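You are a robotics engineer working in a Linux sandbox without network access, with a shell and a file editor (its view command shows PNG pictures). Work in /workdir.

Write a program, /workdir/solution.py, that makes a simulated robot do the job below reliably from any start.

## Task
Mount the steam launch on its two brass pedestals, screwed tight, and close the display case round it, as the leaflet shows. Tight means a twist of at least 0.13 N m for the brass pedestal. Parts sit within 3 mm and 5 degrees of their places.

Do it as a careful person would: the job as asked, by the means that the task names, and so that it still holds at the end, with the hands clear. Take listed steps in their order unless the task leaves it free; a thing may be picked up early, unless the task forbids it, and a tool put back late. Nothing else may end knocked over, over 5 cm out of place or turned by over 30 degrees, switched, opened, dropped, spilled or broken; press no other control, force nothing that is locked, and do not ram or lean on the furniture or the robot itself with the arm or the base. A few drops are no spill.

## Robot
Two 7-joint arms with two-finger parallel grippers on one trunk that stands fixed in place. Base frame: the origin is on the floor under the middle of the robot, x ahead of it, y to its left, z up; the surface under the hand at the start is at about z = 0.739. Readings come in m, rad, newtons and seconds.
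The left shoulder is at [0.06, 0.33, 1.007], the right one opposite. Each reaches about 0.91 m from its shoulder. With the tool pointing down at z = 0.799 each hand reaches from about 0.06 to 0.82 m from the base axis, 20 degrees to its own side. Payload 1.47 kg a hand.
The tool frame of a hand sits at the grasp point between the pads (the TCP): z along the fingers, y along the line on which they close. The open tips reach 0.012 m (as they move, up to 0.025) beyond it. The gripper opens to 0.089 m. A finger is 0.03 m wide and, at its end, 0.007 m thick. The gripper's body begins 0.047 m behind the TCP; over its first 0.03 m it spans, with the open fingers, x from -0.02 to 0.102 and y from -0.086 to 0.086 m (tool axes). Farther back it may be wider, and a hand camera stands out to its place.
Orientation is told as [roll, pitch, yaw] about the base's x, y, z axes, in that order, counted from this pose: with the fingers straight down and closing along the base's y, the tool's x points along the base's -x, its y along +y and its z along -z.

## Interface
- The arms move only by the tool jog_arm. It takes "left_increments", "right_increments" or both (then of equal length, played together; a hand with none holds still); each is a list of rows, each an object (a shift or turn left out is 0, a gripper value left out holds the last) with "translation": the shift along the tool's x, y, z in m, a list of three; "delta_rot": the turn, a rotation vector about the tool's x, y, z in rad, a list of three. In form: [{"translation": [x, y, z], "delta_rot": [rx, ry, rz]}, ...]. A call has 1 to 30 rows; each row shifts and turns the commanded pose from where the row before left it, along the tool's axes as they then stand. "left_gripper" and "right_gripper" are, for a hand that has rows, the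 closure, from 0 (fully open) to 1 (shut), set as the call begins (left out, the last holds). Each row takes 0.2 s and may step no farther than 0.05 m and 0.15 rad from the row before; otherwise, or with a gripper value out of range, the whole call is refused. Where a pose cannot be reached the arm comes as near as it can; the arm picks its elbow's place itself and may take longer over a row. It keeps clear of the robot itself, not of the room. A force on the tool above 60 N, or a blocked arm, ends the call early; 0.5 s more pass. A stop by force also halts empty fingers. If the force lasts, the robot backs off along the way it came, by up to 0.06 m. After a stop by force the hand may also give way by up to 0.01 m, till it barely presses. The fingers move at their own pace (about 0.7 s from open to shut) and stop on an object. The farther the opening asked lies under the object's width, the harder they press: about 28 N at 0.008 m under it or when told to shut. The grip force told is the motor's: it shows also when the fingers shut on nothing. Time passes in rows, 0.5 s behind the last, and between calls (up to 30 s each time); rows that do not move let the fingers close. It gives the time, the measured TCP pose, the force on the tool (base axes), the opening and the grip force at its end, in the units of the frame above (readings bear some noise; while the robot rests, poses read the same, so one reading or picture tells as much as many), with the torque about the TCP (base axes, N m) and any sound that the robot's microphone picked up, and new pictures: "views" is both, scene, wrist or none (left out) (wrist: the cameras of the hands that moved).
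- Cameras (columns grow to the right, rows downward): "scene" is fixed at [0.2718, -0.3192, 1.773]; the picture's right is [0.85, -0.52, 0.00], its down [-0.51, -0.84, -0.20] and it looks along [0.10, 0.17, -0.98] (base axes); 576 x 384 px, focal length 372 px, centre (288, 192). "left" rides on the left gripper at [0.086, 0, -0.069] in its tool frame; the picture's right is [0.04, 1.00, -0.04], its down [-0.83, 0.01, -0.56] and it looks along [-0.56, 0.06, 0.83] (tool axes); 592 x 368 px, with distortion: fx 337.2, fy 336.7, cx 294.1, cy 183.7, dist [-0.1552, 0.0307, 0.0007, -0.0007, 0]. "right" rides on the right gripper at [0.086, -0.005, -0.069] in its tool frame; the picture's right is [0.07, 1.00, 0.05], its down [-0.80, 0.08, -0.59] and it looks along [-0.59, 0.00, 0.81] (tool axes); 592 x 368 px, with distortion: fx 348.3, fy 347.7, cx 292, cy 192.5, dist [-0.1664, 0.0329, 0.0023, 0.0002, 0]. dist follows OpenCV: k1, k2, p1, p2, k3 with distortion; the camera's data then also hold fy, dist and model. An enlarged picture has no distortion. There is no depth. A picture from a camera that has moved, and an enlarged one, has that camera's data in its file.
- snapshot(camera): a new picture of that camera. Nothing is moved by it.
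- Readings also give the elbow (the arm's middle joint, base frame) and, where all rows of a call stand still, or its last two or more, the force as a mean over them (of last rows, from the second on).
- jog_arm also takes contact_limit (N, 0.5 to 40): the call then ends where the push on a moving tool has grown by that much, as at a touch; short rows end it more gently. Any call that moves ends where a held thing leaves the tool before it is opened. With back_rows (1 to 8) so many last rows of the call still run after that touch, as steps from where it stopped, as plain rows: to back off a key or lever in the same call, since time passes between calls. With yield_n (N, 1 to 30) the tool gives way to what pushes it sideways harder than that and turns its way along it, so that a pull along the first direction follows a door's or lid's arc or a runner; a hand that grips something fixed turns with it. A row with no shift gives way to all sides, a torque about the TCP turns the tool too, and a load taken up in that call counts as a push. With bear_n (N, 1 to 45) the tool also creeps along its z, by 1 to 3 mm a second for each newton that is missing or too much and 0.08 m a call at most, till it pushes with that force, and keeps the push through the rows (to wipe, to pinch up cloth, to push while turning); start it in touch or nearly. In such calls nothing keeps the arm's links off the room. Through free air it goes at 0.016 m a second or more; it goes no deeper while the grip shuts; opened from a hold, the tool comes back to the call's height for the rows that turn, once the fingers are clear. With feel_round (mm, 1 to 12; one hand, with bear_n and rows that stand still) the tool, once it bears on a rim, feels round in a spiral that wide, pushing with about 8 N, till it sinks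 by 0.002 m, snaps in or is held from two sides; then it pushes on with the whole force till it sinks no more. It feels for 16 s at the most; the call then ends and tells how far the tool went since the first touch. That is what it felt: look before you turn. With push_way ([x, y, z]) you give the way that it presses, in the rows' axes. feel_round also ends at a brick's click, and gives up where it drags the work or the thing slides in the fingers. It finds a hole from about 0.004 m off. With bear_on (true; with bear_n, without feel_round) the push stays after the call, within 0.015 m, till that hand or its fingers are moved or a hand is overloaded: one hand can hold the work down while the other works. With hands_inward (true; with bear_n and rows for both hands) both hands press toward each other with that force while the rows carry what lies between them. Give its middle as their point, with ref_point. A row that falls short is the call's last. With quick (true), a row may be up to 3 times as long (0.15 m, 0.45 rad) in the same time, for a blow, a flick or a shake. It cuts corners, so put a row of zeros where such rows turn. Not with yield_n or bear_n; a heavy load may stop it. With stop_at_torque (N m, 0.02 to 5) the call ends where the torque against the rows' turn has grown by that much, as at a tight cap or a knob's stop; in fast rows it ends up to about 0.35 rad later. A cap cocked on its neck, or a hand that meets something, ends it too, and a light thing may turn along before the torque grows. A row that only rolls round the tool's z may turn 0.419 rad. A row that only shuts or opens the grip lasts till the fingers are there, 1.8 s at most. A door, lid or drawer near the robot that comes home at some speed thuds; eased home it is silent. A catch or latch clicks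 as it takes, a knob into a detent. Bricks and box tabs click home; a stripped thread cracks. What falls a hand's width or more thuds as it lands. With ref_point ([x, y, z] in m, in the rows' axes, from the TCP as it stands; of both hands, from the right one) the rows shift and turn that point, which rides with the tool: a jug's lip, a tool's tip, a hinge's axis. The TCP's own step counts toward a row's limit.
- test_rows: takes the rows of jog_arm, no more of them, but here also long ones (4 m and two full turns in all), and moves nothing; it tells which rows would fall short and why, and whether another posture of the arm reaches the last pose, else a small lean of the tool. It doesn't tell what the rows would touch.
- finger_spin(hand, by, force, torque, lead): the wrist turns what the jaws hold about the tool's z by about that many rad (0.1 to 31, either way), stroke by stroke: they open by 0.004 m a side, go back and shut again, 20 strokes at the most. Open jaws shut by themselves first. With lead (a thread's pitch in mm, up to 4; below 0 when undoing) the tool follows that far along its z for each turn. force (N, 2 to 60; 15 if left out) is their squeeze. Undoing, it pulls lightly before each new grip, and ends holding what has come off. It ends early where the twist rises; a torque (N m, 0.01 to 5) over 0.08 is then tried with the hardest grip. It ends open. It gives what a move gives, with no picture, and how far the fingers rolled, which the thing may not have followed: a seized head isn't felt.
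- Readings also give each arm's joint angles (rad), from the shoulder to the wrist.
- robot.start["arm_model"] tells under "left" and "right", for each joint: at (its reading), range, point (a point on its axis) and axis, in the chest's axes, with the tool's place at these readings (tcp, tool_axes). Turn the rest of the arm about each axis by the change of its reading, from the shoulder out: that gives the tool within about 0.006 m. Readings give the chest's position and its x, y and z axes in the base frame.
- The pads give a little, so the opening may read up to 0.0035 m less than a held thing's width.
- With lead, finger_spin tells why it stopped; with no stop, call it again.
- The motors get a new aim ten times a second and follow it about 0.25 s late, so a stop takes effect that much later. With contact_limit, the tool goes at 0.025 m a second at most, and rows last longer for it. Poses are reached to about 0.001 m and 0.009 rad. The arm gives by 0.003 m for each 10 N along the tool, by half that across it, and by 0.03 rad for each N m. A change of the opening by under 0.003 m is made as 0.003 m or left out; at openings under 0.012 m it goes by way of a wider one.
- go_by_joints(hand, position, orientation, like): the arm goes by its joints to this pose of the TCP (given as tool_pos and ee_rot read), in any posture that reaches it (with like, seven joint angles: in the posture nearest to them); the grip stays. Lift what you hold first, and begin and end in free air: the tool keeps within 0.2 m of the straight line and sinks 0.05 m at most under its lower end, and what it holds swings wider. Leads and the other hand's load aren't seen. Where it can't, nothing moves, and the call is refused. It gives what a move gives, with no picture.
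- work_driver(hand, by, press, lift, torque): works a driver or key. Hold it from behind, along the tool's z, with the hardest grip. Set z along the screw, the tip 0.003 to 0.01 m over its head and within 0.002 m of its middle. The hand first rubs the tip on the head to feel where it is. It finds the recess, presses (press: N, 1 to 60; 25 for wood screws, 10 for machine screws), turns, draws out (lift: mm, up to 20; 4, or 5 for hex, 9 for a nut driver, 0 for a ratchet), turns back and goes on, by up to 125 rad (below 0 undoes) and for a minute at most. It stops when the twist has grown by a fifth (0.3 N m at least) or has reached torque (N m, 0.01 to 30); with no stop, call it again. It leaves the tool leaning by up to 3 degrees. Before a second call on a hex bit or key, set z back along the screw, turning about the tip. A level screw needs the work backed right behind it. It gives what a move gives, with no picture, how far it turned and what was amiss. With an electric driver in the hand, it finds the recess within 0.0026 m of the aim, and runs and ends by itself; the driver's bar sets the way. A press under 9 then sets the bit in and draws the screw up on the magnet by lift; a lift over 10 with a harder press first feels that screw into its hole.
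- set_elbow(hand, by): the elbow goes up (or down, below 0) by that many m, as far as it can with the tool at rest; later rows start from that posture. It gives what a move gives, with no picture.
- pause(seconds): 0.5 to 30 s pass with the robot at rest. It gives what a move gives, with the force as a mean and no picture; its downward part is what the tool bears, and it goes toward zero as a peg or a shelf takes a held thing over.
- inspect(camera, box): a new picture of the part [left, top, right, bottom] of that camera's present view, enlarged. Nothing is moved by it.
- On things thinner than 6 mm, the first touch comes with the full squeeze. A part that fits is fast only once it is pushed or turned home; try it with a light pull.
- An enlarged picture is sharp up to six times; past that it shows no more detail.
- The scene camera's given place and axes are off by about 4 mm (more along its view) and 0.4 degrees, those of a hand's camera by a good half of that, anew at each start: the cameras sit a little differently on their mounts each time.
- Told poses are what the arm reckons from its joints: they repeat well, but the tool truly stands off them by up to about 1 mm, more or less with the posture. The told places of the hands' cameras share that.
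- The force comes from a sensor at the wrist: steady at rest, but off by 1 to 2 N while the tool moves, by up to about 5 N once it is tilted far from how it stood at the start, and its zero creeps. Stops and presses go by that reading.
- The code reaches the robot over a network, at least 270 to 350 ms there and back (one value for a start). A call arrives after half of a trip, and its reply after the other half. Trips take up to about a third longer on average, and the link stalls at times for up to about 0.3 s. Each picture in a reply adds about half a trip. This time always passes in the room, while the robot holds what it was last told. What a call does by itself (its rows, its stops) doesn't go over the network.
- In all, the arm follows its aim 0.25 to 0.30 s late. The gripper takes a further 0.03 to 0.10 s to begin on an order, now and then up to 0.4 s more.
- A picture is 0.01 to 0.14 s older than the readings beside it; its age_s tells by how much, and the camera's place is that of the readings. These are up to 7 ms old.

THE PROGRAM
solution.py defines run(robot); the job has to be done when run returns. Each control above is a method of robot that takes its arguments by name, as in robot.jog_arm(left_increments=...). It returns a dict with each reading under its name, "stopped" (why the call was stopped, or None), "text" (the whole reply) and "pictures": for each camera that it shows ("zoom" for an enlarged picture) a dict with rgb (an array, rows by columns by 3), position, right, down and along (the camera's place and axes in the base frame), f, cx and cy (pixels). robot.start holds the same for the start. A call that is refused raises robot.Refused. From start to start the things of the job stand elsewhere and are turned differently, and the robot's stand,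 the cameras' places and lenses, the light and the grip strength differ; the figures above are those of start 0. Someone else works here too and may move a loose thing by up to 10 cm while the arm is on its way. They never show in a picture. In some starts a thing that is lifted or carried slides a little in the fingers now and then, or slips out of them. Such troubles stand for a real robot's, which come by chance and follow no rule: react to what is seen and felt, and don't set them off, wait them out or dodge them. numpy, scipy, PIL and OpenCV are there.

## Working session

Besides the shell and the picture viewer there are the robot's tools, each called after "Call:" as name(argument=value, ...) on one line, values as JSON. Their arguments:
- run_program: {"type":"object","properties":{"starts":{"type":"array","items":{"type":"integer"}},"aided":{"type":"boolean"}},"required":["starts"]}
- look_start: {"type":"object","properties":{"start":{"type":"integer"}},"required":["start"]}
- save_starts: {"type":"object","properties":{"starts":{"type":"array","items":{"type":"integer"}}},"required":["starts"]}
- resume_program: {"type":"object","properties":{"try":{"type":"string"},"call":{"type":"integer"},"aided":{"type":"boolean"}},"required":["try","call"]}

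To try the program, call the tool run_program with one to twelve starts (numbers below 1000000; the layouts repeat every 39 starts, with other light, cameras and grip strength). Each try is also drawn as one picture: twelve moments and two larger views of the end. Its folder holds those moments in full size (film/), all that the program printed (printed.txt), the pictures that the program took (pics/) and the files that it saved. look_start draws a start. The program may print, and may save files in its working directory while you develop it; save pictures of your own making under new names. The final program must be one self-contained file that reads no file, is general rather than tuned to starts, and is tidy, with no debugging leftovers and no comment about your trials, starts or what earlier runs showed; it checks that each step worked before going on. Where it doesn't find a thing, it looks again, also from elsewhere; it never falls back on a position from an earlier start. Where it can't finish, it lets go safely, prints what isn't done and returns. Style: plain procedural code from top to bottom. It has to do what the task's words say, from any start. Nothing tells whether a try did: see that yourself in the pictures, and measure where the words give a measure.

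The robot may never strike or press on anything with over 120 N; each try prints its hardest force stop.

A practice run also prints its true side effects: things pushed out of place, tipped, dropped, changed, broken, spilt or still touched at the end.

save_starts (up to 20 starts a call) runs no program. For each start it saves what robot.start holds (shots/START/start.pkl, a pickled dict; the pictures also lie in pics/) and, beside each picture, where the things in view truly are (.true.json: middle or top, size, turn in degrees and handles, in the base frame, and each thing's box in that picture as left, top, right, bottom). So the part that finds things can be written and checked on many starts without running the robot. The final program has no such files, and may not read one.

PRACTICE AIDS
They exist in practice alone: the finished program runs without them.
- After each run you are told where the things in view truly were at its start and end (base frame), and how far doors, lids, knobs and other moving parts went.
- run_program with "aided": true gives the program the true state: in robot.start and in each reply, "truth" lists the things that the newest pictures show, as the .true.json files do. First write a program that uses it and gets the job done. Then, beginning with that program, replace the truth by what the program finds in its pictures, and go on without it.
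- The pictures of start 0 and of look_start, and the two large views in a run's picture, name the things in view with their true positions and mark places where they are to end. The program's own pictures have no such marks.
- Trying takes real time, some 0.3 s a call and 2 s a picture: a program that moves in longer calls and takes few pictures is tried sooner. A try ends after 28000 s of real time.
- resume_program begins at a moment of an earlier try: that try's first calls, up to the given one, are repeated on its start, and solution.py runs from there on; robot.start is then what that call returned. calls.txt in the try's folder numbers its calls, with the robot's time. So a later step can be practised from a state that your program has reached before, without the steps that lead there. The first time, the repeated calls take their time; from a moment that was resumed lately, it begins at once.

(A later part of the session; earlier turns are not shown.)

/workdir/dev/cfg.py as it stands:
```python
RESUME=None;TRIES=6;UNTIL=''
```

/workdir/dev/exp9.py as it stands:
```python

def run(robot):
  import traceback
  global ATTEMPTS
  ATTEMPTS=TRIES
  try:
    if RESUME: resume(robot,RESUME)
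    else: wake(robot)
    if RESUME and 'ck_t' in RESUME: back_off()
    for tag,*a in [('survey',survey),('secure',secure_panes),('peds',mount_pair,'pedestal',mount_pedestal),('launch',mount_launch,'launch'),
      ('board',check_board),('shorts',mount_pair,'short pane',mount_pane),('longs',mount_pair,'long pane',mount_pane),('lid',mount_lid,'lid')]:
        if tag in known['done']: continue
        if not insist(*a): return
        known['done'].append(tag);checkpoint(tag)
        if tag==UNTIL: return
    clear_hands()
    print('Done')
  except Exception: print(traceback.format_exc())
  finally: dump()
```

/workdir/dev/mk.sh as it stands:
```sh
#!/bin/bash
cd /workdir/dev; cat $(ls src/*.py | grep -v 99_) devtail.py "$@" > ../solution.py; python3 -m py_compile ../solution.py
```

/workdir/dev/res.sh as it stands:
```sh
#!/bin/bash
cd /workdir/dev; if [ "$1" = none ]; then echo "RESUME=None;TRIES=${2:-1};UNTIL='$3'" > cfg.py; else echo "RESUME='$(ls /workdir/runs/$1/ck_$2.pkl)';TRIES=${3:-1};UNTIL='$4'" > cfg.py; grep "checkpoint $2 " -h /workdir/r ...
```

```bash
cd /workdir/dev; cat src/00_head.py src/81_relay.py src/82_pedestal.py
```

```text
"""Mount the steam launch on its pedestals and close the display case round it."""
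from contextlib import suppress
from itertools import permutations, product

import cv2
import numpy as np
from scipy import ndimage
from scipy.spatial import ConvexHull
from scipy.spatial.distance import cdist
from scipy.spatial.transform import Rotation

MM = 0.001
X, Y, Z = np.eye(3)
HANDS = ("left", "right")
TOOL_DOWN = np.diag([-1.0, 1.0, -1.0])
FULL_OPENING = 0.0888
TABLE_HEIGHT = 0.739
ATTEMPTS = 14
CHANCE = np.random.default_rng(1)

# All that the program has learnt so far: readings, aims, camera corrections and the things found.
known = {}


class Trouble(Exception):
    """A step did not work out."""




# ---------------------------------------------------------------- putting parts aside

def open_places(name, attitudes, prices=(0, 0)):
    """Frames in which the part would rest free on the board in one of the attitudes, and their costs.

    The best lie far from the table's edge, and within reach both of the hand that brings and of the one that mounts.
    """
    board, obstacles, places, costs = known["at"]["board"], clutter(name), [], []
    spots = spot(board, [(x, y, 1) for x in range(-120, 121, 20) for y in range(-320, 321, 20)])
    ends = [middle_of(name), seat_of(name) if name in PEDESTALS else middle_of("base")]
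    spare = np.min([postures(nearer_hand(end), pose(TOOL_DOWN, spots + 0.06 * Z))[1] for end in ends], 0)
    flaws = np.maximum(0, -0.04 - carry(inverse(board), spots)[:, 0]) + 8 * np.maximum(0, 0.02 - spare)
    merit = np.minimum(distance_to(spots + 0.003 * Z, obstacles), 0.07) - 0.05 * cdist(spots, ends).sum(1) - 0.3 * flaws
    for _ in range(9):
        best = merit.argmax()
        merit[np.linalg.norm(spots - spots[best], axis=1) < 0.05] = -1
        for (attitude, price), yaw in product(zip(attitudes, prices), np.arange(12) * np.pi / 6):
            frame = resting(name, (turn(yaw * Z) @ attitude)[None, :3, :3], spots[[best]])[0]
            if distance_to(carry(frame, outline_points(name)), obstacles).min() > 0.012:
                places.append(frame)
                costs.append(price + 3 * np.linalg.norm(spots[best] - ends[0]) + 12 * flaws[best])
    return np.array(places), np.array(costs)


def set_down(hand, goals, costs=0):
    """Set the held part down in the handiest of the frames; for a pane, these are in the rack."""
    name = known["held"][hand][0]
    goal = goals[handiest(hand, goals, 0.04, costs)]
    bring(hand, raised(tool_for(hand, goal), 0.02 if name in PEDESTALS else 0.04))
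    if name in RACK:
        with suppress(Trouble):
            come_to_watch(hand)
            watch_pane(hand)
        feel_in(hand, goal, sized(RACK_DEPTH), [(0, y, 0) for y in (0, 1, -1, 2, -2, 3, -3)], lambda _: None)
    lower(hand, height_over(name, goal) + 0.008, 2.5)
    print("   down", goal[2, 2].round(2), rel(goal, known["at"][name]), force(hand))  # DEV
    let_go(hand, 0.012, 0.05)


def put_back(hand):
    name = known["held"][hand][0]
    set_down(hand, rack_frames(name) if name in RACK else [known["taken"][name]])


def relay(name, grips, goals, costs=0):
    """Take the part to one of the frames. False if there is no way."""
    if plan := len(goals) and plan_carry(name, grips, goals, costs=costs):
        take(plan[0], name, plan[1])
        lift_off(plan[0])
        set_down(plan[0], goals, costs)
    return bool(plan)


def stand_up(name):
    """Lean a lying pedestal on its foot's rim so that it drops upright; failing that, lay it where that can be done."""
    frame = known["at"][name]
    lying, grips = abs(frame[2, 2]) < 0.5, side_grips(frame)
    leaning = [turn(tilt * np.cross(upper_flat(frame), Z)) for tilt in (0.25, 0.4, 0.55)]
    if lying and relay(name, grips, *open_places(name, leaning, (0.5, 0.8, 1.1))):
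        return True
    toppling = [turn(2.4 * level(way)) for way in (0, 4 * FLAT)]
    places, costs = open_places(name, toppling if frame[2, 2] < -0.7 else [frame])
    if lying:
        costs -= np.max([merit_of(hand, raised(places @ grip["tool"], 0.002), grip["open"] + 0.01, [name])
                         for hand, grip in product(HANDS, grips[:2])], 0).clip(-3)
    return relay(name, any_grips(frame), places, costs)


def lay_out_launch(name):
    """Lay the launch on its side where it can be taken to its pedestals."""
    frame = known["at"][name]
    places, costs = open_places(name, [turn(np.copysign(1.1, frame[2, 1]) * X)])
    for i, candidate in enumerate(places):
        known["at"][name] = candidate
        costs[i] -= (plan_launch(name) or (0, 0, -20))[2]
    known["at"][name] = frame
    return relay(name, launch_grips(100) + keel_grips(), places, costs)


def ways_to_edge(name):
    """Level moves, step by step, that leave a lying pane jutting over the board's front edge; the best first."""
    frame, middle, board, ways = known["at"][name], middle_of(name), known["at"]["board"], []
    rim = np.linspace(*pane_outlines(name, frame).swapaxes(0, 1), 10).reshape(-1, 3) + 0.003 * Z
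    rim = np.c_[rim, np.ones(len(rim))]
    wanted = np.minimum(distance_to(rim[:, :3], clutter(name)), 0.006)
    for aside, yaw in product((0, -0.025, 0.025, -0.06, 0.06, -0.1, 0.1), (0, -0.7, 0.7, 1.57)):
        end = carry(board, (sized(-146), carry(inverse(board), middle)[1] + aside, 0))
        last = np.r_[(end - middle)[:2], 0, 0, 0, wrap(2 * (yaw - heading((inverse(board) @ frame)[:3, 0]))) / 2]
        bends = CHANCE.random((40, 1)) * last + CHANCE.normal(size=(40, 6)) * (0.02, 0.02, 0, 0, 0, 0.4)
        values = np.concatenate([np.linspace(0, bends, 7, axis=1), np.linspace(bends, last, 7, axis=1)[:, 1:]], 1)
        moves = shift(middle) @ nudge(values) @ shift(-middle)
        gaps = distance_to(np.einsum("wsij,pj->wspi", moves[..., :3, :], rim), clutter(name))
        snags = np.maximum(wanted - gaps, 0).max(2).sum(1)
        costs = 10 * snags + np.linalg.norm(np.diff(values, axis=1) * (1, 1, 0, 0, 0, 0.04), axis=2).sum(1)
        if snags[costs.argmin()] < 0.02:
            ways.append((costs.min(), moves[costs.argmin()]))
    return [way for _, way in sorted(ways, key=lambda way: way[0])]


def plan_dragging(name, way):
    """The hand, its opening and its pose for dragging a lying pane that way; None if it can't be taken from there."""
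    frame, middle = known["at"][name], middle_of(name)
    known["at"][name] = way[-1] @ lying_flat([(*middle[:2], spot(known["at"]["board"], 1.5 * Z)[2])],
                                             [heading(frame[:3, 0])])[0, 0]
    worthwhile = plan_carry(name, pane_grips(name), rack_frames(name)) or plan_pane(name, free_sides(name))
    known["at"][name] = frame
    points = middle + [frame[:3, :3] @ (x, 0, z) for x, z in product((0, -0.02, 0.02), repeat=2)]
    for width, hand in product((0.05, 0.03, 0.013) if worthwhile else (), HANDS):
        tools = np.array([tips_at(point + 0.002 * Z, -Z, level(yaw), width) for point in points
                          for yaw in np.arange(0, 6.2, 0.4)])
        merit = merit_of(hand, way[:, None] @ tools, width, [name]).reshape(len(way), -1).min(0)
        if merit.max() > -50:
            return hand, width, tools[np.argmax(merit - 20 * np.linalg.norm(tools[:, :2, 3] - middle[:2], axis=1))]
    return None


def drag_pane(name):
    """A pane that lies flat can't be pinched: draw it to the board's edge under the finger tips."""
    for way in ways_to_edge(name) if abs(known["at"][name][2, 1]) > 0.9 else ():
        if plan := plan_dragging(name, way):
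            hand, width, tool = plan
            park(other(hand))
            travel(hand, raised(tool, 0.025), width)
            lower(hand, 0.035, 3)
            stages = way @ known["aim"][hand]
            follow(hand, [step for a, b in zip(stages, stages[1:]) for step in line(a, b, 0.007, 0.07)], bear_n=6)
            known["at"][name], known["aim"][hand] = way[-1] @ known["at"][name], tool_pose(hand)
            print("   drag", hand, width, rel(stages[0], stages[-1]), rel(stages[-1], tool_pose(hand)), force(hand))  # DEV
            glide(hand, raised(tool_pose(hand), 0.04), 0.008)
            return True
    return False


def rack_pane(name):
    return relay(name, pane_grips(name), rack_frames(name)) or drag_pane(name)




# ---------------------------------------------------------------- the pedestals

def upright(name):
    return known["at"][name][2, 2] > 0.85


def screwing_pose(seat, yaw):
    """The tool pose for a pedestal that stands at the seat, with the camera heading that way."""
    return tips_at(seat + 3.5 * MM * Z, -Z, level(yaw - np.pi / 2), foot_width())


def free_sector(hand, seat):
    """The first heading and the size of the widest clockwise swing that the hand can make round the seat."""
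    step = np.pi / 36
    yaws = heading(shoulder_of(hand) - seat) - step * np.arange(1, 72)
    tools = np.array([screwing_pose(seat + 0.001 * Z, yaw) for yaw in yaws])
    posts = distance_to(np.array([carry(tool, hand_balls(hand, 0.036)[:, :3]) for tool in tools]),
                        [(SHAPES["base"][2:6], known["at"]["base"])]) - hand_balls(hand, 0.036)[:, 3]
    free = (ease(hand, tools) > 0.2) & (posts.min(1) > 0.008) & (room(hand, tools, 0.036, ["base", *PEDESTALS]) > 0.01)
    runs = ndimage.label(free)[0]
    widest = np.flatnonzero(runs == np.argmax(np.bincount(runs, minlength=2)[1:]) + 1)
    return (yaws[widest[0]], step * (len(widest) - 1)) if len(widest) else (0, 0)


def seat_of(name):
    return spot(known["at"]["base"], (PEDESTALS[name] * STUD_X, 0, FLOOR))


def stroke_for(hand, name):
    """The heading at which the strokes begin, and their length: a whole number of the foot's flats."""
    first, size = free_sector(hand, seat_of(name))
    stroke = min(size // FLAT - 1, 6) * FLAT
    return first - (size - stroke - FLAT) / 2 - 0.2 * FLAT, stroke


def plan_screwing(name):
    """The best hand and grip for taking an upright pedestal and screwing it down; None if there is no way."""
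    if not upright(name):
        return None
    plans, grips = [], foot_grips()
    tools = known["at"][name] @ np.array([grip["tool"] for grip in grips])
    for hand in HANDS:
        first, stroke = stroke_for(hand, name)
        merit = (merit_of(hand, tools, grips[0]["open"], [name]) - 0.05 * effort(hand, tools) + stroke
                 + ease(hand, raised(screwing_pose(seat_of(name), first - stroke / 2), 0.1))
                 + 10 * on_stud(name) * tools[:, :3, 0] @ level(first))
        if stroke > 0.9 * FLAT and merit.max() > -50:
            plans.append((merit.max(), hand, grips[merit.argmax()]))
    return max(plans, key=lambda plan: plan[0])[1:] if plans else None


def put_on_stud(hand, name, yaw):
    """Lower the held pedestal till the stud is in its bore."""
    bring(hand, raised(screwing_pose(seat_of(name), yaw), 0.08))
    check_base(hand)
    glide(hand, raised(screwing_pose(seat_of(name), yaw), 0.04))
    check_base(hand)
    look_in_hand(hand)
    frame = known["at"][name]
    goal = pose((turn(np.cross(frame[:3, 2], Z)) @ frame)[:3, :3], seat_of(name))
    for offset in [0 * X] + [1.3 * MM * level(angle) for angle in np.arange(6) * np.pi / 3]:
        glide(hand, shift(offset + 0.015 * Z) @ tool_for(hand, goal), 0.01)
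        lower(hand, 0.015, 8, 0.003)
        print("   on stud", rel(goal, known["at"][name]), force(hand))  # DEV
        if height_over(name, goal) < 0.0074:
            return
    raise Trouble(f"the {name} does not go on its stud")


def spin(hand, by, step, sink=0.0, wait=0, **options):
    """Turn clockwise about the upright through the pedestal, after some rows of rest."""
    start, count = known["aim"][hand], int(abs(by) / step) + 1
    shares = np.r_[np.zeros(wait), np.arange(1, count + 1) / count]
    middle = carry(start, 0.02 * Z)
    return follow(hand, [raised(turn_about(middle, -share * by * Z) @ start, -share * sink) for share in shares],
                  **options)


def tighten(hand, stroke, idle):
    """Turn on in small steps, holding the base down. True once the twist is well over what is asked."""
    set_fingers(hand, 0)
    press(hand, 5, idle[0], 0.004)
    most = gone = 0
    while gone < stroke and (gone < 0.3 or most > 0.06):
        step = 0.08 if most < 0.11 else 0.035
        spin(hand, step, 0.03)
        now, gone = abs(twist(hand) - idle[1]), gone + step
        print("   tight", round(now, 3), force(hand), opening(hand))  # DEV
        if now > 0.21 or (most > 0.16 and now < most - 0.03):
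            return True
        most = max(most, now)
    return False


def screw_down(hand, name, stroke, idle, free):
    """Turn the pedestal stroke by stroke, gripping flat after flat, till it is tight. free tells if it is loose."""
    del known["held"][hand]
    known["aim"][hand] = tool = tool_pose(hand)
    ready = turn_about(carry(tool, 0.02 * Z), np.cross(tool[:3, 2], -Z)) @ tool
    centred = screwing_pose(known["at"][name][:3, 3] - 0.5 * MM * Z, heading(tool[:3, 0]))
    if np.any(np.greater(apart(centred @ shift(0.02 * Z), tool @ shift(0.02 * Z)), (0.0018, 0.03))):
        set_fingers(hand, foot_width() + 0.01)
        move(hand, ready := centred)
    for _ in range(int(32 / stroke) + 6):
        if free:
            free = spin(hand, stroke, 0.15, 0.0008 + PITCH * stroke / 2 / np.pi, 3, width=0, stop_at_torque=0.07)
        elif tighten(hand, stroke, idle):
            return
        else:
            free = abs(twist(hand) - idle[1]) < 0.06
        print("   stroke", free, rel(ready, tool_pose(hand)), force(hand), twist(hand), opening(hand))  # DEV
        if abs(opening(hand) - foot_width()) > 0.002:
            raise Trouble(f"the {name} has come off its stud")
        gone = (heading(ready[:3, 0]) - heading(tool_pose(hand)[:3, 0]) + 0.5) % (2 * np.pi) - 0.5
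        back = np.round(gone / FLAT - 0.3) * FLAT
        spin(hand, -back, 0.4, -0.0008, 3, width=foot_width() + 0.01)
        ready, known["aim"][hand] = raised(ready, -PITCH * back / 2 / np.pi), tool_pose(hand)
        move(hand, ready @ turn((gone - back) * Z))
    raise Trouble(f"the {name} does not get tight")


def on_stud(name):
    return upright(name) and np.linalg.norm(known["at"][name][:3, 3] - seat_of(name)) < 0.005


def mount_pedestal(name):
    if holder(name) and known["held"][holder(name)][1][2, 2] > -0.95:
        put_back(holder(name))
    hand = holder(name) or fetch(name, plan_screwing, stand_up)
    first, stroke = stroke_for(hand, name)
    print("   sector", hand, first, stroke)  # DEV
    idle, fresh = (force(hand)[2], twist(hand)), not on_stud(name)
    if fresh:
        lift_off(hand)
        idle = force(hand)[2], twist(hand)
        put_on_stud(hand, name, first)
    screw_down(hand, name, stroke, idle, fresh)
    known["at"][name] = pose(tool_pose(hand)[:3, :3] @ TOOL_DOWN, seat_of(name))
    known["aim"][hand] = tool_pose(hand)
    set_fingers(hand, foot_width() + 0.012)
    lift(hand, 0.04)
    seen = glance(hand, "base", CREEPING, SLIDING) and glance(hand, name, (5e-4, 5e-4, 0.01, 1e-4, 1e-4, 0.2))
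    lift(hand, 0.08, 0.03)
    if not seen or not on_stud(name):
        raise Trouble(f"the {name} does not sit on its stud")
    known["mounted"][name] = shift(sized((PEDESTALS[name] * STUD_X, 0, FLOOR)))
```

```bash
cd /workdir/dev; ./res.sh none 6
```

```text
(no output)
```

Call:
run_program(starts=[136,137,138,139,140,141,142,143,144,145,146,147], aided=true)

```text
start 136: the program ran to its end; ended at 1189 s after 482 calls; force stops 0; side effects: none; picture: runs/051_start136/film.png
truly, at the start (base frame, m): display case base middle [0.516, -0.007, 0.825], turned -77.0 degrees; model steam launch middle [0.363, 0.046, 0.803], turned 101.0 degrees; display case lid middle [0.501, -0.266, 0.775], turned -160.0 degrees; long pane middle [0.418, 0.319, 0.818], turned 11.0 degrees; short pane middle [0.498, 0.252, 0.818], turned 11.0 degrees; long pane middle [0.425, 0.285, 0.818], turned 11.0 degrees; short pane middle [0.504, 0.22, 0.818], turned 11.0 degrees; brass pedestal middle [0.275, -0.028, 0.759], turned 174.0 degrees; brass pedestal middle [0.434, -0.155, 0.771], turned 38.0 degrees; display case project board middle [0.457, 0.006, 0.764], turned -79.0 degrees; display case leaflet middle [0.754, 0.101, 0.881], turned -88.0 degrees
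truly, at the end (base frame, m): display case base middle [0.517, -0.006, 0.825], turned -77.0 degrees; model steam launch middle [0.517, -0.006, 0.835], turned -77.0 degrees; display case lid middle [0.517, -0.007, 0.9], turned -76.0 degrees; long pane middle [0.564, 0.005, 0.835], turned -77.0 degrees; short pane middle [0.487, 0.116, 0.835], turned 14.0 degrees; long pane middle [0.469, -0.017, 0.835], turned -77.0 degrees; short pane middle [0.546, -0.129, 0.835], turned 13.0 degrees; blue club t-shirt middle [0.616, 0.584, 0.787], its own corners (two of the hem, then the upper outer ends) [[0.609, 0.664, 0.753], [0.638, 0.592, 0.753], [0.522, 0.553, 0.753], [0.68, 0.655, 0.755]], the middle of its top edge [0.578, 0.485, 0.753], 17% lying open; laundry basket middle [0.605, 0.591, 0.791], turned -171.0 degrees
482 Done

start 137: the program ran to its end; ended at 1012 s after 441 calls; force stops 0; side effects: none; picture: runs/051_start137/film.png
truly, at the start (base frame, m): display case base middle [0.565, 0.037, 0.808], turned 88.0 degrees; model steam launch middle [0.338, 0.192, 0.781], turned -85.0 degrees; display case lid middle [0.453, -0.324, 0.758], turned 68.0 degrees; long pane middle [0.492, 0.361, 0.801], turned 3.0 degrees; short pane middle [0.562, 0.284, 0.801], turned 3.0 degrees; long pane middle [0.494, 0.327, 0.801], turned 3.0 degrees; short pane middle [0.564, 0.251, 0.801], turned 3.0 degrees; brass pedestal middle [0.409, -0.013, 0.754], turned -18.0 degrees; brass pedestal middle [0.427, -0.148, 0.754], turned -62.0 degrees; display case project board middle [0.489, 0.045, 0.747], turned -87.0 degrees
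truly, at the end (base frame, m): display case base middle [0.565, 0.037, 0.808], turned 88.0 degrees; model steam launch middle [0.565, 0.038, 0.818], turned 88.0 degrees; display case lid middle [0.564, 0.037, 0.883], turned 88.0 degrees; long pane middle [0.614, 0.036, 0.818], turned -92.0 degrees; short pane middle [0.56, -0.089, 0.818], turned -2.0 degrees; long pane middle [0.515, 0.04, 0.818], turned -92.0 degrees; short pane middle [0.57, 0.164, 0.818], turned -2.0 degrees; brass pedestal middle [0.567, 0.08, 0.778], turned -106.0 degrees
441 Done

start 138: the program ran to its end; ended at 1194 s after 497 calls; force stops 0; side effects: none; picture: runs/051_start138/film.png
truly, at the start (base frame, m): display case base middle [0.586, -0.057, 0.816], turned -103.0 degrees; model steam launch middle [0.427, 0.079, 0.77], turned -126.0 degrees; display case lid middle [0.439, -0.395, 0.764], turned 154.0 degrees; long pane middle [0.609, 0.26, 0.809], turned -12.0 degrees; short pane middle [0.659, 0.165, 0.809], turned -12.0 degrees; long pane middle [0.602, 0.226, 0.809], turned -12.0 degrees; short pane middle [0.653, 0.131, 0.809], turned -12.0 degrees; brass pedestal middle [0.349, -0.041, 0.748], turned 144.0 degrees; brass pedestal middle [0.447, -0.203, 0.76], turned 20.0 degrees; display case project board middle [0.524, -0.056, 0.753], turned -102.0 degrees; display case leaflet middle [0.816, -0.105, 0.869], turned -100.0 degrees
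truly, at the end (base frame, m): display case base middle [0.586, -0.056, 0.816], turned -103.0 degrees; model steam launch middle [0.586, -0.056, 0.826], turned -103.0 degrees; display case lid middle [0.586, -0.056, 0.894], turned -103.0 degrees; long pane middle [0.536, -0.044, 0.826], turned -103.0 degrees; short pane middle [0.616, 0.071, 0.826], turned -13.0 degrees; long pane middle [0.635, -0.067, 0.826], turned 77.0 degrees; short pane middle [0.556, -0.184, 0.826], turned 167.0 degrees
497 Done

start 139: the program ran to its end; ended at 1193 s after 488 calls; force stops 0; side effects: none; picture: runs/051_start139/film.png
truly, at the start (base frame, m): display case base middle [0.659, -0.076, 0.819], turned 80.0 degrees; model steam launch middle [0.486, 0.03, 0.791], turned 95.0 degrees; display case lid middle [0.562, -0.414, 0.769], turned -34.0 degrees; long pane middle [0.66, 0.214, 0.812], turned -10.0 degrees; short pane middle [0.711, 0.123, 0.812], turned -10.0 degrees; long pane middle [0.654, 0.18, 0.812], turned -10.0 degrees; short pane middle [0.705, 0.09, 0.812], turned -10.0 degrees; brass pedestal middle [0.438, -0.123, 0.765], turned -66.0 degrees; brass pedestal middle [0.472, -0.238, 0.768], turned 161.0 degrees; display case project board middle [0.587, -0.094, 0.758], turned -100.0 degrees
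truly, at the end (base frame, m): display case base middle [0.659, -0.076, 0.819], turned 79.0 degrees; model steam launch middle [0.659, -0.076, 0.829], turned 79.0 degrees; display case lid middle [0.658, -0.076, 0.894], turned -101.0 degrees; long pane middle [0.61, -0.066, 0.829], turned -101.0 degrees; short pane middle [0.681, 0.049, 0.829], turned -11.0 degrees; long pane middle [0.707, -0.085, 0.829], turned 79.0 degrees; short pane middle [0.635, -0.2, 0.829], turned -11.0 degrees; brass pedestal middle [0.666, -0.034, 0.789], turned 64.0 degrees; brass pedestal middle [0.651, -0.117, 0.789], turned -11.0 degrees
74 Trouble: the pedestal 1 slipped out of the fingers
235 Trouble: the launch slipped out of the fingers
488 Done

start 140: the program did not end by itself; ended at 937 s after 353 calls; force stops 0; side effects: none; picture: runs/051_start140/film.png
truly, at the start (base frame, m): display case base middle [0.606, -0.022, 0.816], turned -93.0 degrees; model steam launch middle [0.481, 0.147, 0.772], turned -142.0 degrees; display case lid middle [0.517, -0.326, 0.766], turned -92.0 degrees; long pane middle [0.658, 0.302, 0.809], turned -14.0 degrees; short pane middle [0.709, 0.224, 0.805], turned -4.0 degrees; long pane middle [0.65, 0.27, 0.809], turned -14.0 degrees; short pane middle [0.695, 0.178, 0.809], turned -14.0 degrees; brass pedestal middle [0.394, 0.022, 0.752], turned -32.0 degrees; brass pedestal middle [0.448, -0.108, 0.766], turned -103.0 degrees; display case project board middle [0.566, 0.004, 0.755], turned -104.0 degrees
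truly, at the end (base frame, m): display case base middle [0.606, -0.021, 0.816], turned -93.0 degrees; model steam launch middle [0.606, -0.022, 0.826], turned -93.0 degrees; display case lid middle [0.517, -0.326, 0.766], turned -92.0 degrees; long pane middle [0.658, 0.301, 0.809], turned -14.0 degrees; short pane middle [0.704, 0.209, 0.809], turned -14.0 degrees; long pane middle [0.65, 0.269, 0.809], turned -14.0 degrees; short pane middle [0.695, 0.178, 0.809], turned -14.0 degrees; brass pedestal middle [0.608, 0.021, 0.786], turned -90.0 degrees; brass pedestal middle [0.604, -0.063, 0.786], turned 78.0 degrees; display case project board middle [0.566, 0.004, 0.755], turned -104.0 degrees

start 141: the program ran to its end; ended at 1569 s after 593 calls; force stops 1, the hardest at 60 N; side effects: none; picture: runs/051_start141/film.png
truly, at the start (base frame, m): display case base middle [0.582, -0.105, 0.812], turned -105.0 degrees; model steam launch middle [0.455, 0.006, 0.789], turned -117.0 degrees; display case lid middle [0.49, -0.352, 0.761], turned 177.0 degrees; long pane middle [0.61, 0.191, 0.805], turned -11.0 degrees; short pane middle [0.66, 0.099, 0.805], turned -11.0 degrees; long pane middle [0.604, 0.158, 0.805], turned -11.0 degrees; short pane middle [0.653, 0.066, 0.805], turned -11.0 degrees; brass pedestal middle [0.381, -0.17, 0.757], turned 88.0 degrees; brass pedestal middle [0.433, -0.25, 0.757], turned 13.0 degrees; display case project board middle [0.531, -0.116, 0.75], turned -101.0 degrees
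truly, at the end (base frame, m): display case base middle [0.583, -0.104, 0.812], turned -107.0 degrees; model steam launch middle [0.583, -0.104, 0.822], turned -107.0 degrees; display case lid middle [0.583, -0.104, 0.887], turned -107.0 degrees; long pane middle [0.536, -0.09, 0.822], turned -107.0 degrees; short pane middle [0.62, 0.017, 0.822], turned -17.0 degrees; long pane middle [0.631, -0.119, 0.822], turned 73.0 degrees; short pane middle [0.546, -0.225, 0.822], turned -17.0 degrees; brass pedestal middle [0.571, -0.145, 0.781], turned 136.0 degrees; brass pedestal middle [0.596, -0.063, 0.781], turned 34.0 degrees
200 Trouble: the fingers did not get hold of the pedestal 2
403 Trouble: the long pane 1 does not sit in the fingers as it should
413 Trouble: the long pane 1 does not sit in the fingers as it should
496 Trouble: the long pane 1 does not sit in the fingers as it should
506 Trouble: the long pane 1 does not sit in the fingers as it should
593 Done

start 142: the program ran to its end; ended at 1311 s after 553 calls; force stops 0; side effects: end pane is still touched; end pane is still touched; picture: runs/051_start142/film.png
truly, at the start (base frame, m): display case base middle [0.501, 0.03, 0.822], turned 89.0 degrees; model steam launch middle [0.346, 0.25, 0.793], turned -2.0 degrees; display case lid middle [0.45, -0.313, 0.77], turned -178.0 degrees; long pane middle [0.47, 0.364, 0.814], turned -1.0 degrees; short pane middle [0.529, 0.295, 0.811], turned -6.0 degrees; long pane middle [0.47, 0.329, 0.814], turned -1.0 degrees; short pane middle [0.536, 0.247, 0.814], turned -1.0 degrees; brass pedestal middle [0.307, -0.046, 0.767], turned 44.0 degrees; brass pedestal middle [0.345, -0.09, 0.767], turned -4.0 degrees; display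 case project board middle [0.447, 0.044, 0.759], turned -91.0 degrees; display case leaflet middle [0.746, 0.154, 0.876], turned -95.0 degrees
truly, at the end (base frame, m): display case base middle [0.53, 0.157, 0.822], turned 86.0 degrees; model steam launch middle [0.53, 0.158, 0.832], turned 87.0 degrees; display case lid middle [0.465, -0.249, 0.77], turned -178.0 degrees; long pane middle [0.477, 0.429, 0.814], turned 0.0 degrees; short pane middle [0.542, 0.284, 0.923], turned -8.0 degrees; long pane middle [0.477, 0.395, 0.814], turned 0.0 degrees; short pane middle [0.538, 0.286, 0.834], turned -3.0 degrees; brass pedestal middle [0.533, 0.2, 0.791], turned -8.0 degrees; brass pedestal middle [0.527, 0.114, 0.791], turned -46.0 degrees; display case leaflet middle [0.746, 0.154, 0.876], turned -95.0 degrees; display case project board middle [0.457, 0.108, 0.759], turned -90.0 degrees; blue club t-shirt middle [0.692, 0.6, 0.781], its own corners (two of the hem, then the upper outer ends) [[0.704, 0.682, 0.749], [0.715, 0.604, 0.749], [0.593, 0.594, 0.748], [0.77, 0.656, 0.75]], the middle of its top edge [0.632, 0.513, 0.749], 18% lying open; laundry basket middle [0.683, 0.611, 0.79], turned 175.0 degrees
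185 Trouble: the pedestal 2 slipped out of the fingers
239 Trouble: the pedestal 2 slipped out of the fingers
430 Trouble: the short pane 2 slipped out of the fingers
490 Trouble: the base has moved
498 Trouble: the short pane 2 does not sit in the fingers as it should
528    [528] >> left hand out of reach, approached as far as the arm can: row 1 (row 1: joint 7 at its end (1 is at the shoulder); short by 0.005 m and 0.0 rad)
528 Trouble: the left hand was stopped on its way
529    [529] >> left hand out of reach, approached as far as the arm can: row 2 (row 2: joint 7 at its end (1 is at the shoulder); short by 0.011 m and 0.0 rad)
533 Trouble: the left hand was stopped on its way
553    [553] >> left hand out of reach, approached as far as the arm can: row 1 (row 1: joint 7 at its end (1 is at the shoulder); short by 0.005 m and 0.0 rad)
553 Trouble: the left hand was stopped on its way

start 143: the program ran to its end; ended at 1282 s after 527 calls; force stops 0; side effects: none; picture: runs/051_start143/film.png
truly, at the start (base frame, m): display case base middle [0.49, 0.009, 0.816], turned 95.0 degrees; model steam launch middle [0.293, 0.133, 0.77], turned -138.0 degrees; display case lid middle [0.403, -0.317, 0.764], turned -85.0 degrees; long pane middle [0.429, 0.337, 0.809], turned 3.0 degrees; short pane middle [0.5, 0.26, 0.809], turned 3.0 degrees; long pane middle [0.431, 0.303, 0.809], turned 3.0 degrees; short pane middle [0.502, 0.226, 0.809], turned 3.0 degrees; brass pedestal middle [0.239, -0.035, 0.749], turned -136.0 degrees; brass pedestal middle [0.399, -0.14, 0.761], turned 30.0 degrees; display case project board middle [0.427, 0.016, 0.753], turned -87.0 degrees; display case leaflet middle [0.749, -0.004, 0.87], turned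 -91.0 degrees
truly, at the end (base frame, m): display case base middle [0.49, 0.01, 0.816], turned 95.0 degrees; model steam launch middle [0.49, 0.01, 0.826], turned 95.0 degrees; display case lid middle [0.49, 0.01, 0.892], turned -85.0 degrees; long pane middle [0.54, 0.014, 0.826], turned -85.0 degrees; short pane middle [0.503, -0.118, 0.826], turned 5.0 degrees; long pane middle [0.441, 0.005, 0.826], turned -85.0 degrees; short pane middle [0.479, 0.138, 0.826], turned 5.0 degrees; brass pedestal middle [0.494, -0.033, 0.785], turned -166.0 degrees; brass pedestal middle [0.486, 0.053, 0.785], turned 171.0 degrees; blue club t-shirt middle [0.63, 0.564, 0.776], its own corners (two of the hem, then the upper outer ends) [[0.63, 0.644, 0.743], [0.653, 0.57, 0.742], [0.533, 0.541, 0.742], [0.699, 0.629, 0.744]], the middle of its top edge [0.583, 0.468, 0.743], 17% lying open; laundry basket middle [0.62, 0.572, 0.783], turned -176.0 degrees
279 Trouble: the launch slipped out of the fingers
527 Done

start 144: the program ran to its end; ended at 1344 s after 537 calls; force stops 0; side effects: none; picture: runs/051_start144/film.png
truly, at the start (base frame, m): display case base middle [0.655, -0.192, 0.828], turned -96.0 degrees; model steam launch middle [0.428, -0.039, 0.782], turned -125.0 degrees; display case lid middle [0.547, -0.5, 0.775], turned 152.0 degrees; long pane middle [0.593, 0.159, 0.82], turned -5.0 degrees; short pane middle [0.655, 0.07, 0.82], turned -5.0 degrees; long pane middle [0.59, 0.124, 0.82], turned -5.0 degrees; short pane middle [0.652, 0.035, 0.82], turned -5.0 degrees; brass pedestal middle [0.535, -0.193, 0.771], turned -65.0 degrees; brass pedestal middle [0.497, -0.305, 0.771], turned -39.0 degrees; display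 case project board middle [0.545, -0.169, 0.763], turned -95.0 degrees
truly, at the end (base frame, m): display case base middle [0.656, -0.191, 0.828], turned -96.0 degrees; model steam launch middle [0.656, -0.192, 0.838], turned -96.0 degrees; display case lid middle [0.656, -0.192, 0.906], turned -96.0 degrees; long pane middle [0.707, -0.197, 0.838], turned 84.0 degrees; short pane middle [0.643, -0.324, 0.838], turned -6.0 degrees; long pane middle [0.604, -0.187, 0.838], turned -96.0 degrees; short pane middle [0.668, -0.059, 0.838], turned -6.0 degrees; brass pedestal middle [0.651, -0.236, 0.796], turned 107.0 degrees; brass pedestal middle [0.66, -0.147, 0.796], turned -143.0 degrees
68 Trouble: the pedestal 1 has moved
308 Trouble: the launch slipped out of the fingers
537 Done

start 145: the program ran to its end; ended at 989 s after 415 calls; force stops 0; side effects: none; picture: runs/051_start145/film.png
truly, at the start (base frame, m): display case base middle [0.571, 0.175, 0.821], turned -84.0 degrees; model steam launch middle [0.342, 0.21, 0.793], turned -68.0 degrees; display case lid middle [0.566, -0.128, 0.77], turned 43.0 degrees; long pane middle [0.449, 0.479, 0.814], turned 12.0 degrees; short pane middle [0.532, 0.414, 0.814], turned 12.0 degrees; long pane middle [0.456, 0.446, 0.814], turned 12.0 degrees; short pane middle [0.539, 0.382, 0.814], turned 12.0 degrees; brass pedestal middle [0.385, 0.03, 0.766], turned 34.0 degrees; brass pedestal middle [0.482, -0.013, 0.766], turned -49.0 degrees; display case project board middle [0.499, 0.163, 0.759], turned -78.0 degrees
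truly, at the end (base frame, m): display case base middle [0.572, 0.175, 0.821], turned -84.0 degrees; model steam launch middle [0.572, 0.175, 0.831], turned -84.0 degrees; display case lid middle [0.571, 0.176, 0.897], turned 96.0 degrees; long pane middle [0.622, 0.18, 0.831], turned -84.0 degrees; short pane middle [0.586, 0.048, 0.831], turned 6.0 degrees; long pane middle [0.522, 0.17, 0.831], turned -84.0 degrees; short pane middle [0.558, 0.303, 0.831], turned 6.0 degrees; brass pedestal middle [0.567, 0.218, 0.791], turned 40.0 degrees; brass pedestal middle [0.577, 0.132, 0.791], turned 90.0 degrees
415 Done

start 146: the program ran to its end; ended at 1268 s after 494 calls; force stops 0; side effects: none; picture: runs/051_start146/film.png
truly, at the start (base frame, m): display case base middle [0.655, 0.058, 0.815], turned 76.0 degrees; model steam launch middle [0.494, 0.069, 0.793], turned 101.0 degrees; display case lid middle [0.605, -0.307, 0.764], turned -65.0 degrees; long pane middle [0.546, 0.341, 0.808], turned 11.0 degrees; short pane middle [0.608, 0.285, 0.804], turned 27.0 degrees; long pane middle [0.552, 0.308, 0.808], turned 11.0 degrees; short pane middle [0.632, 0.243, 0.808], turned 11.0 degrees; brass pedestal middle [0.441, -0.075, 0.753], turned -149.0 degrees; brass pedestal middle [0.724, -0.139, 0.761], turned -13.0 degrees; display case project board middle [0.588, 0.03, 0.754], turned -79.0 degrees
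truly, at the end (base frame, m): display case base middle [0.656, 0.058, 0.815], turned 76.0 degrees; model steam launch middle [0.656, 0.058, 0.825], turned 76.0 degrees; display case lid middle [0.656, 0.058, 0.889], turned 76.0 degrees; long pane middle [0.609, 0.07, 0.824], turned -104.0 degrees; short pane middle [0.625, -0.064, 0.824], turned -14.0 degrees; long pane middle [0.703, 0.046, 0.824], turned 76.0 degrees; short pane middle [0.686, 0.18, 0.824], turned 166.0 degrees; brass pedestal middle [0.666, 0.099, 0.785], turned -12.0 degrees; brass pedestal middle [0.646, 0.017, 0.785], turned -90.0 degrees
125 Trouble: the pedestal 1 has moved
494 Done

start 147: the program ran to its end; ended at 961 s after 417 calls; force stops 0; side effects: none; picture: runs/051_start147/film.png
truly, at the start (base frame, m): display case base middle [0.561, 0.073, 0.829], turned -65.0 degrees; model steam launch middle [0.392, -0.037, 0.8], turned -82.0 degrees; display case lid middle [0.612, -0.27, 0.776], turned -67.0 degrees; long pane middle [0.494, 0.391, 0.821], turned 10.0 degrees; short pane middle [0.575, 0.322, 0.821], turned 10.0 degrees; long pane middle [0.5, 0.356, 0.821], turned 10.0 degrees; short pane middle [0.581, 0.287, 0.821], turned 10.0 degrees; brass pedestal middle [0.451, 0.01, 0.772], turned 33.0 degrees; brass pedestal middle [0.497, -0.1, 0.772], turned 67.0 degrees; display case project board middle [0.53, 0.066, 0.765], turned -80.0 degrees
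truly, at the end (base frame, m): display case base middle [0.562, 0.073, 0.829], turned -66.0 degrees; model steam launch middle [0.562, 0.073, 0.839], turned -66.0 degrees; display case lid middle [0.562, 0.072, 0.907], turned -66.0 degrees; long pane middle [0.609, 0.093, 0.839], turned -66.0 degrees; short pane middle [0.508, 0.192, 0.839], turned 24.0 degrees; long pane middle [0.515, 0.052, 0.839], turned -66.0 degrees; short pane middle [0.616, -0.047, 0.839], turned 24.0 degrees; brass pedestal middle [0.544, 0.113, 0.797], turned 106.0 degrees; brass pedestal middle [0.58, 0.032, 0.797], turned -30.0 degrees
truly, parts that move: brown carton front bottom flap turns from 90 (shut) to 0 (open) degrees: 0 at the start, 0 to 0 on the way, 0 at the end; brown carton left bottom flap turns from 90 (shut) to 0 (open) degrees: 0 at the start, 0 to 0 on the way, 0 at the end
417 Done
```

```bash
cd /workdir/dev; ls ../runs/051_start140; tail -5 ../runs/051_start140/calls.txt; cat ../runs/051_start140/printed.txt | tail; ./lg 051_start140 320 400; ls -la --time-style=full-iso ../runs/051_start140/*.* | awk '{print $7,$9}'; dmesg 2>/dev/null | tail -3
```

```text
calls.txt
ck_launch.pkl
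ck_p1.pkl
ck_p2.pkl
ck_peds.pkl
ck_secure.pkl
ck_survey.pkl
film
film.png
log.txt
pics
printed.txt
solution.py
349 928.4 s jog_arm
350 930.1 s jog_arm
351 932.3 s jog_arm
352 936.4 s jog_arm
353 936.8 s snapshot
321 glance base [0.91, 0.91] [-0.99 -0.24 -0. ] mm [-0. 0. -1.6] mrad err [-0.5 0.6 0.8]
322 in hand launch 0.98 [0.05 0.48 0.14] mm [0.3 -2.2 -3.9] mrad err [0.3 0.4 0.6]
324 in hand launch 0.98 [-0.02 -0.96 -0.66] mm [-3.5 -0.9 0.7] mrad err [-0. 0.7 0.4]
325 over [0.5 -0.4 4.44] mm [-2.2 -4.3 -1.7] mrad
327 in hand launch 0.99 [-0.13 0.37 0.21] mm [0.4 2.2 0.9] mrad err [-0.2 0.7 -0.2]
327 feel (0, 0, 0) [0.05 0.16 -9.85] mm [-1.8 -2.2 -0.9] mrad [3.8 -2.7 0. ] [0.28, 0.46, 0.28]
331 push [-0.06 1.07 -1.17] mm [5.2 1.7 0.8] mrad [2.9 -3.3 10.3]
339 confirm launch 0.93 0.93 [0.06 -0.07 0.15] mm [-3.3 2.1 0.3] mrad
339 == checkpoint launch call 339 t 900.1 cpu 130
00:00:00.000000000 ../runs/051_start140/calls.txt
17:27:14.242021383 ../runs/051_start140/ck_launch.pkl
17:19:34.114306698 ../runs/051_start140/ck_p1.pkl
17:25:45.188771861 ../runs/051_start140/ck_p2.pkl
17:25:45.189806021 ../runs/051_start140/ck_peds.pkl
17:16:00.391316897 ../runs/051_start140/ck_secure.pkl
17:12:05.172358877 ../runs/051_start140/ck_survey.pkl
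00:00:00.000000000 ../runs/051_start140/film.png
17:27:29.191849852 ../runs/051_start140/log.txt
17:07:47.362206804 ../runs/051_start140/printed.txt
17:07:47.048470413 ../runs/051_start140/solution.py
```

```bash
cd /workdir/dev; ./lg 051_start142 385 560
```

```text
388 measure short pane 1 left 0.89 err [0.5 0.3 0.3] 1.0
388 plan short pane 1 [('left', 0.0, 0.0), ('right', -0.6, 0.6)]
390 glance short pane 1 [0.87] [0. -0.05 -0. ] mm [0. 0. -0.] mrad err [0.5 0.3 0.3]
393 grip short pane 1 left 2.8 2.92 0 [0.01 -0.12 -0.48] mm [1.5 -6.9 5. ] mrad [-0.2 0. -0.4]
396 glance base [0.97, 0.97] [-0.25 -0.26 -0. ] mm [0. -0. 1.2] mrad err [-0.3 0.2 -0.3]
396 watch ((1.55), array([0.49, -0.02, 1.12]))
401 watch base 0.93 [0.56 0.68 -0.14] mm [0.7 -1.7 -0.3] mrad
401 in hand short pane 1 0.86 [-0.2 0. 0.44] mm [0. 0.2 -0. ] mrad err [0.3 0. 0.5]
403 watch base 0.92 [0.49 0.6 -0.16] mm [0.4 0.2 0.1] mrad
403 in hand short pane 1 0.87 [0.22 -0. -0.08] mm [0. -1.6 -0. ] mrad err [0.2 -0.2 0.4]
404 over [-0.34 -0.07 5.26] mm [-0. -1.3 -2.4] mrad
406 watch base 0.89 [0.68 0.6 -0.32] mm [0.4 -1.8 -0.3] mrad
406 in hand short pane 1 0.81 [-0.39 0. 0.27] mm [0. 1.7 0. ] mrad err [-0.3 -0.2 0.5]
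406 feel (0, 0, 0) [0.06 -0.06 -9.57] mm [-0. 0.4 -2.4] mrad [-0.2 0.1 -0.6] [-0.01, -0.03, 0.02]
412 down [-0.34 -0.16 0.53] mm [-0. 0.4 -2.4] mrad [-0.8 0.4 8.2] [0.06, 0.19, 0.0]
419 confirm short pane 1 0.93 1.0 [0.15 0.38 -0.23] mm [-0. -2.8 0.4] mrad
419 == checkpoint s1 call 419 t 995.6 cpu 136
419 plan short pane 2 [('left', 0.0, 0.0), ('right', -1.44, 0.76)]
419 plan short pane 1 [('left', 0.0, 0.0), ('right', -0.0, 0.0)]
419 plan short pane 2 [('left', -0.37, 0.0), ('right', -1.24, 0.8)]
419 plan short pane 2 [('left', 0.0, 0.0), ('right', -1.44, 0.76)]
423 measure short pane 2 left 0.9 err [0.1 0.4 0.5] 0.999
423 plan short pane 2 [('left', 0.0, 0.0), ('right', -1.68, 0.96)]
425 glance short pane 2 [0.86] [-0. 0.11 0. ] mm [-0. 0. -0.] mrad err [0.1 0.5 0.4]
428 grip short pane 2 left 2.8 2.92 0 [-0.21 0. 0.79] mm [-5.3 3.5 1.4] mrad [-0.4 -2.4 -0.7]
430 Trouble: the short pane 2 slipped out of the fingers
440 search [(0.9, 0.55, 'err [0. 0.9 0.4]'), (0.5, 0.19, 'err [83.6 -15.1 -66. ]')]
445 measure short pane 2 left 1.04 err [-0.3 0.9 -0.5] 0.93
445 plan short pane 2 [('left', -4.35, 3.6), ('left', -4.79, 4.26), ('left', -5.74, 5.37)]
445 plan short pane 1 [('left', -0.11, 0.0), ('right', -0.11, 0.0)]
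445 plan short pane 2 []
445 plan short pane 2 [('left', -4.35, 3.6), ('left', -4.79, 4.26), ('left', -5.74, 5.37)]
449 measure short pane 2 left 1.22 err [-0. 1.1 0.4] 0.931
449 plan short pane 2 [('left', -4.33, 3.6), ('left', -4.77, 4.26), ('left', -5.72, 5.37)]
452 glance short pane 2 [0.75] [-0. 0.34 0. ] mm [0. -0. -0.] mrad err [-0. 0.8 0.3]
455 grip short pane 2 left 16.5 2.92 39.6 [-1. 1.22 -3.42] mm [-16.3 2.5 5.6] mrad [-1. 4. 4.5]
458 glance base [0.4, 0.39] [-0.12 -0.28 -0. ] mm [-0. 0. -14.5] mrad err [2.9 43.5 -0.3]
466 measure base right 0.47 err [1.9 -23.4 -0.3] 1.0
480 hunt base 0.37 [78. 44. -1.] 1.0
480 rough base 0.86 err [0. 0.9 -0.3]
487 measure base left 0.9 err [-0.3 0.6 -0.3] 1.0
490 Trouble: the base has moved
493 glance base [0.97, 0.98] [-0.25 -0.59 0. ] mm [0. -0. -2.4] mrad err [0.3 0.3 -0.3]
493 watch ((1.58), array([0.42, -0.08, 1.09]))
498 watch base 0.9 [-0.22 -0.02 0.33] mm [-0.2 -0.5 2.2] mrad
498 in hand short pane 2 0.55 [22.55 -0. 23.84] mm [-0. -362.9 0. ] mrad err [-3.6 -0.4 -9.6]
498 Trouble: the short pane 2 does not sit in the fingers as it should
500 watch ((1.57), array([0.51, 0.13, 1.02]))
503 watch base 0.29 [6.54 0.33 -2.32] mm [0.9 1.3 1. ] mrad
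503 in hand short pane 2 0.72 [-9.86 -0.1 -26.94] mm [0. -7.7 -0. ] mrad err [-3.6 -1.3 1.2]
504 over [3.74 -4.38 1.94] mm [-8.6 -2.5 -0.1] mrad
507 feel (0, 0, 0) [3.7 -4.42 1.66] mm [-12.2 -0.5 7.5] mrad [-0.5 -1.5 7.2] [0.12, 0.08, 0.14]
509 over [1.97 -2.93 4.72] mm [-5.1 2.6 2.4] mrad
512 feel (0, 1, 0) [1.66 -2.11 1.42] mm [-7.9 2.6 -2.4] mrad [-2.2 2.5 3.8] [0.15, 0.05, 0.13]
514 over [0.54 -0.66 4.15] mm [-6.5 6.6 -3. ] mrad
517 feel (0, -1, 0) [1.14 -1.69 2.45] mm [-6.5 6.6 -4. ] mrad [3.3 0.8 1. ] [0.11, 0.0, 0.12]
519 over [2.85 -0.2 5.66] mm [-1.4 1.6 -1.1] mrad
522 feel (0, 2, 0) [2.91 1.58 1.45] mm [-5. -0.4 2.4] mrad [2.2 -0.3 5.8] [0.15, 0.13, 0.09]
524 over [2.59 3.28 5.7 ] mm [3.6 0.6 -0.3] mrad
526 feel (0, -2, 0) [2.93 1.07 1.44] mm [3.6 -0.4 1.7] mrad [-0.8 -5.8 2.3] [0.0, 0.15, 0.3]
528 [528] >> left hand out of reach, approached as far as the arm can: row 1 (row 1: joint 7 at its end (1 is at the shoulder); short by 0.005 m and 0
528 Trouble: the left hand was stopped on its way
529 [529] >> left hand out of reach, approached as far as the arm can: row 2 (row 2: joint 7 at its end (1 is at the shoulder); short by 0.011 m and 0
533 [533] stop: stopped in row 3 (left hand): the held thing left the tool
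533 Trouble: the left hand was stopped on its way
534 watch ((1.56), array([0.52, 0.14, 1.02]))
538 watch base 0.26 [2.4 -0.13 1.51] mm [2. -0.3 0.7] mrad
538 in hand short pane 2 0.77 [-0.03 -0. -0.35] mm [-0. -0.6 -0. ] mrad err [-3.6 -0.9 0.8]
539 over [1.79 0.29 3.4 ] mm [1.5 6. -10.4] mrad
542 feel (0, 0, 0) [1.36 -0.17 1.45] mm [1.5 7. -16.4] mrad [3.3 0.4 6.8] [0.16, 0.14, -0.23]
544 over [1.65 -1.83 4.59] mm [-8.7 4. -3. ] mrad
547 feel (0, 1, 0) [2.18 -0.02 1.62] mm [-1.4 3. -6.1] mrad [-0.6 -0.6 3.7] [0.13, 0.0, -0.27]
549 over [3.01 1.27 4.59] mm [3.6 -1. 1.7] mrad
551 feel (0, -1, 0) [3.27 0.06 1.68] mm [3.6 -3. -3.3] mrad [-3. -2.8 3.3] [0.11, 0.1, -0.26]
553 [553] >> left hand out of reach, approached as far as the arm can: row 1 (row 1: joint 7 at its end (1 is at the shoulder); short by 0.005 m and 0
553 Trouble: the left hand was stopped on its way
553 == checkpoint end call 553 t 1310.3 cpu 182
```

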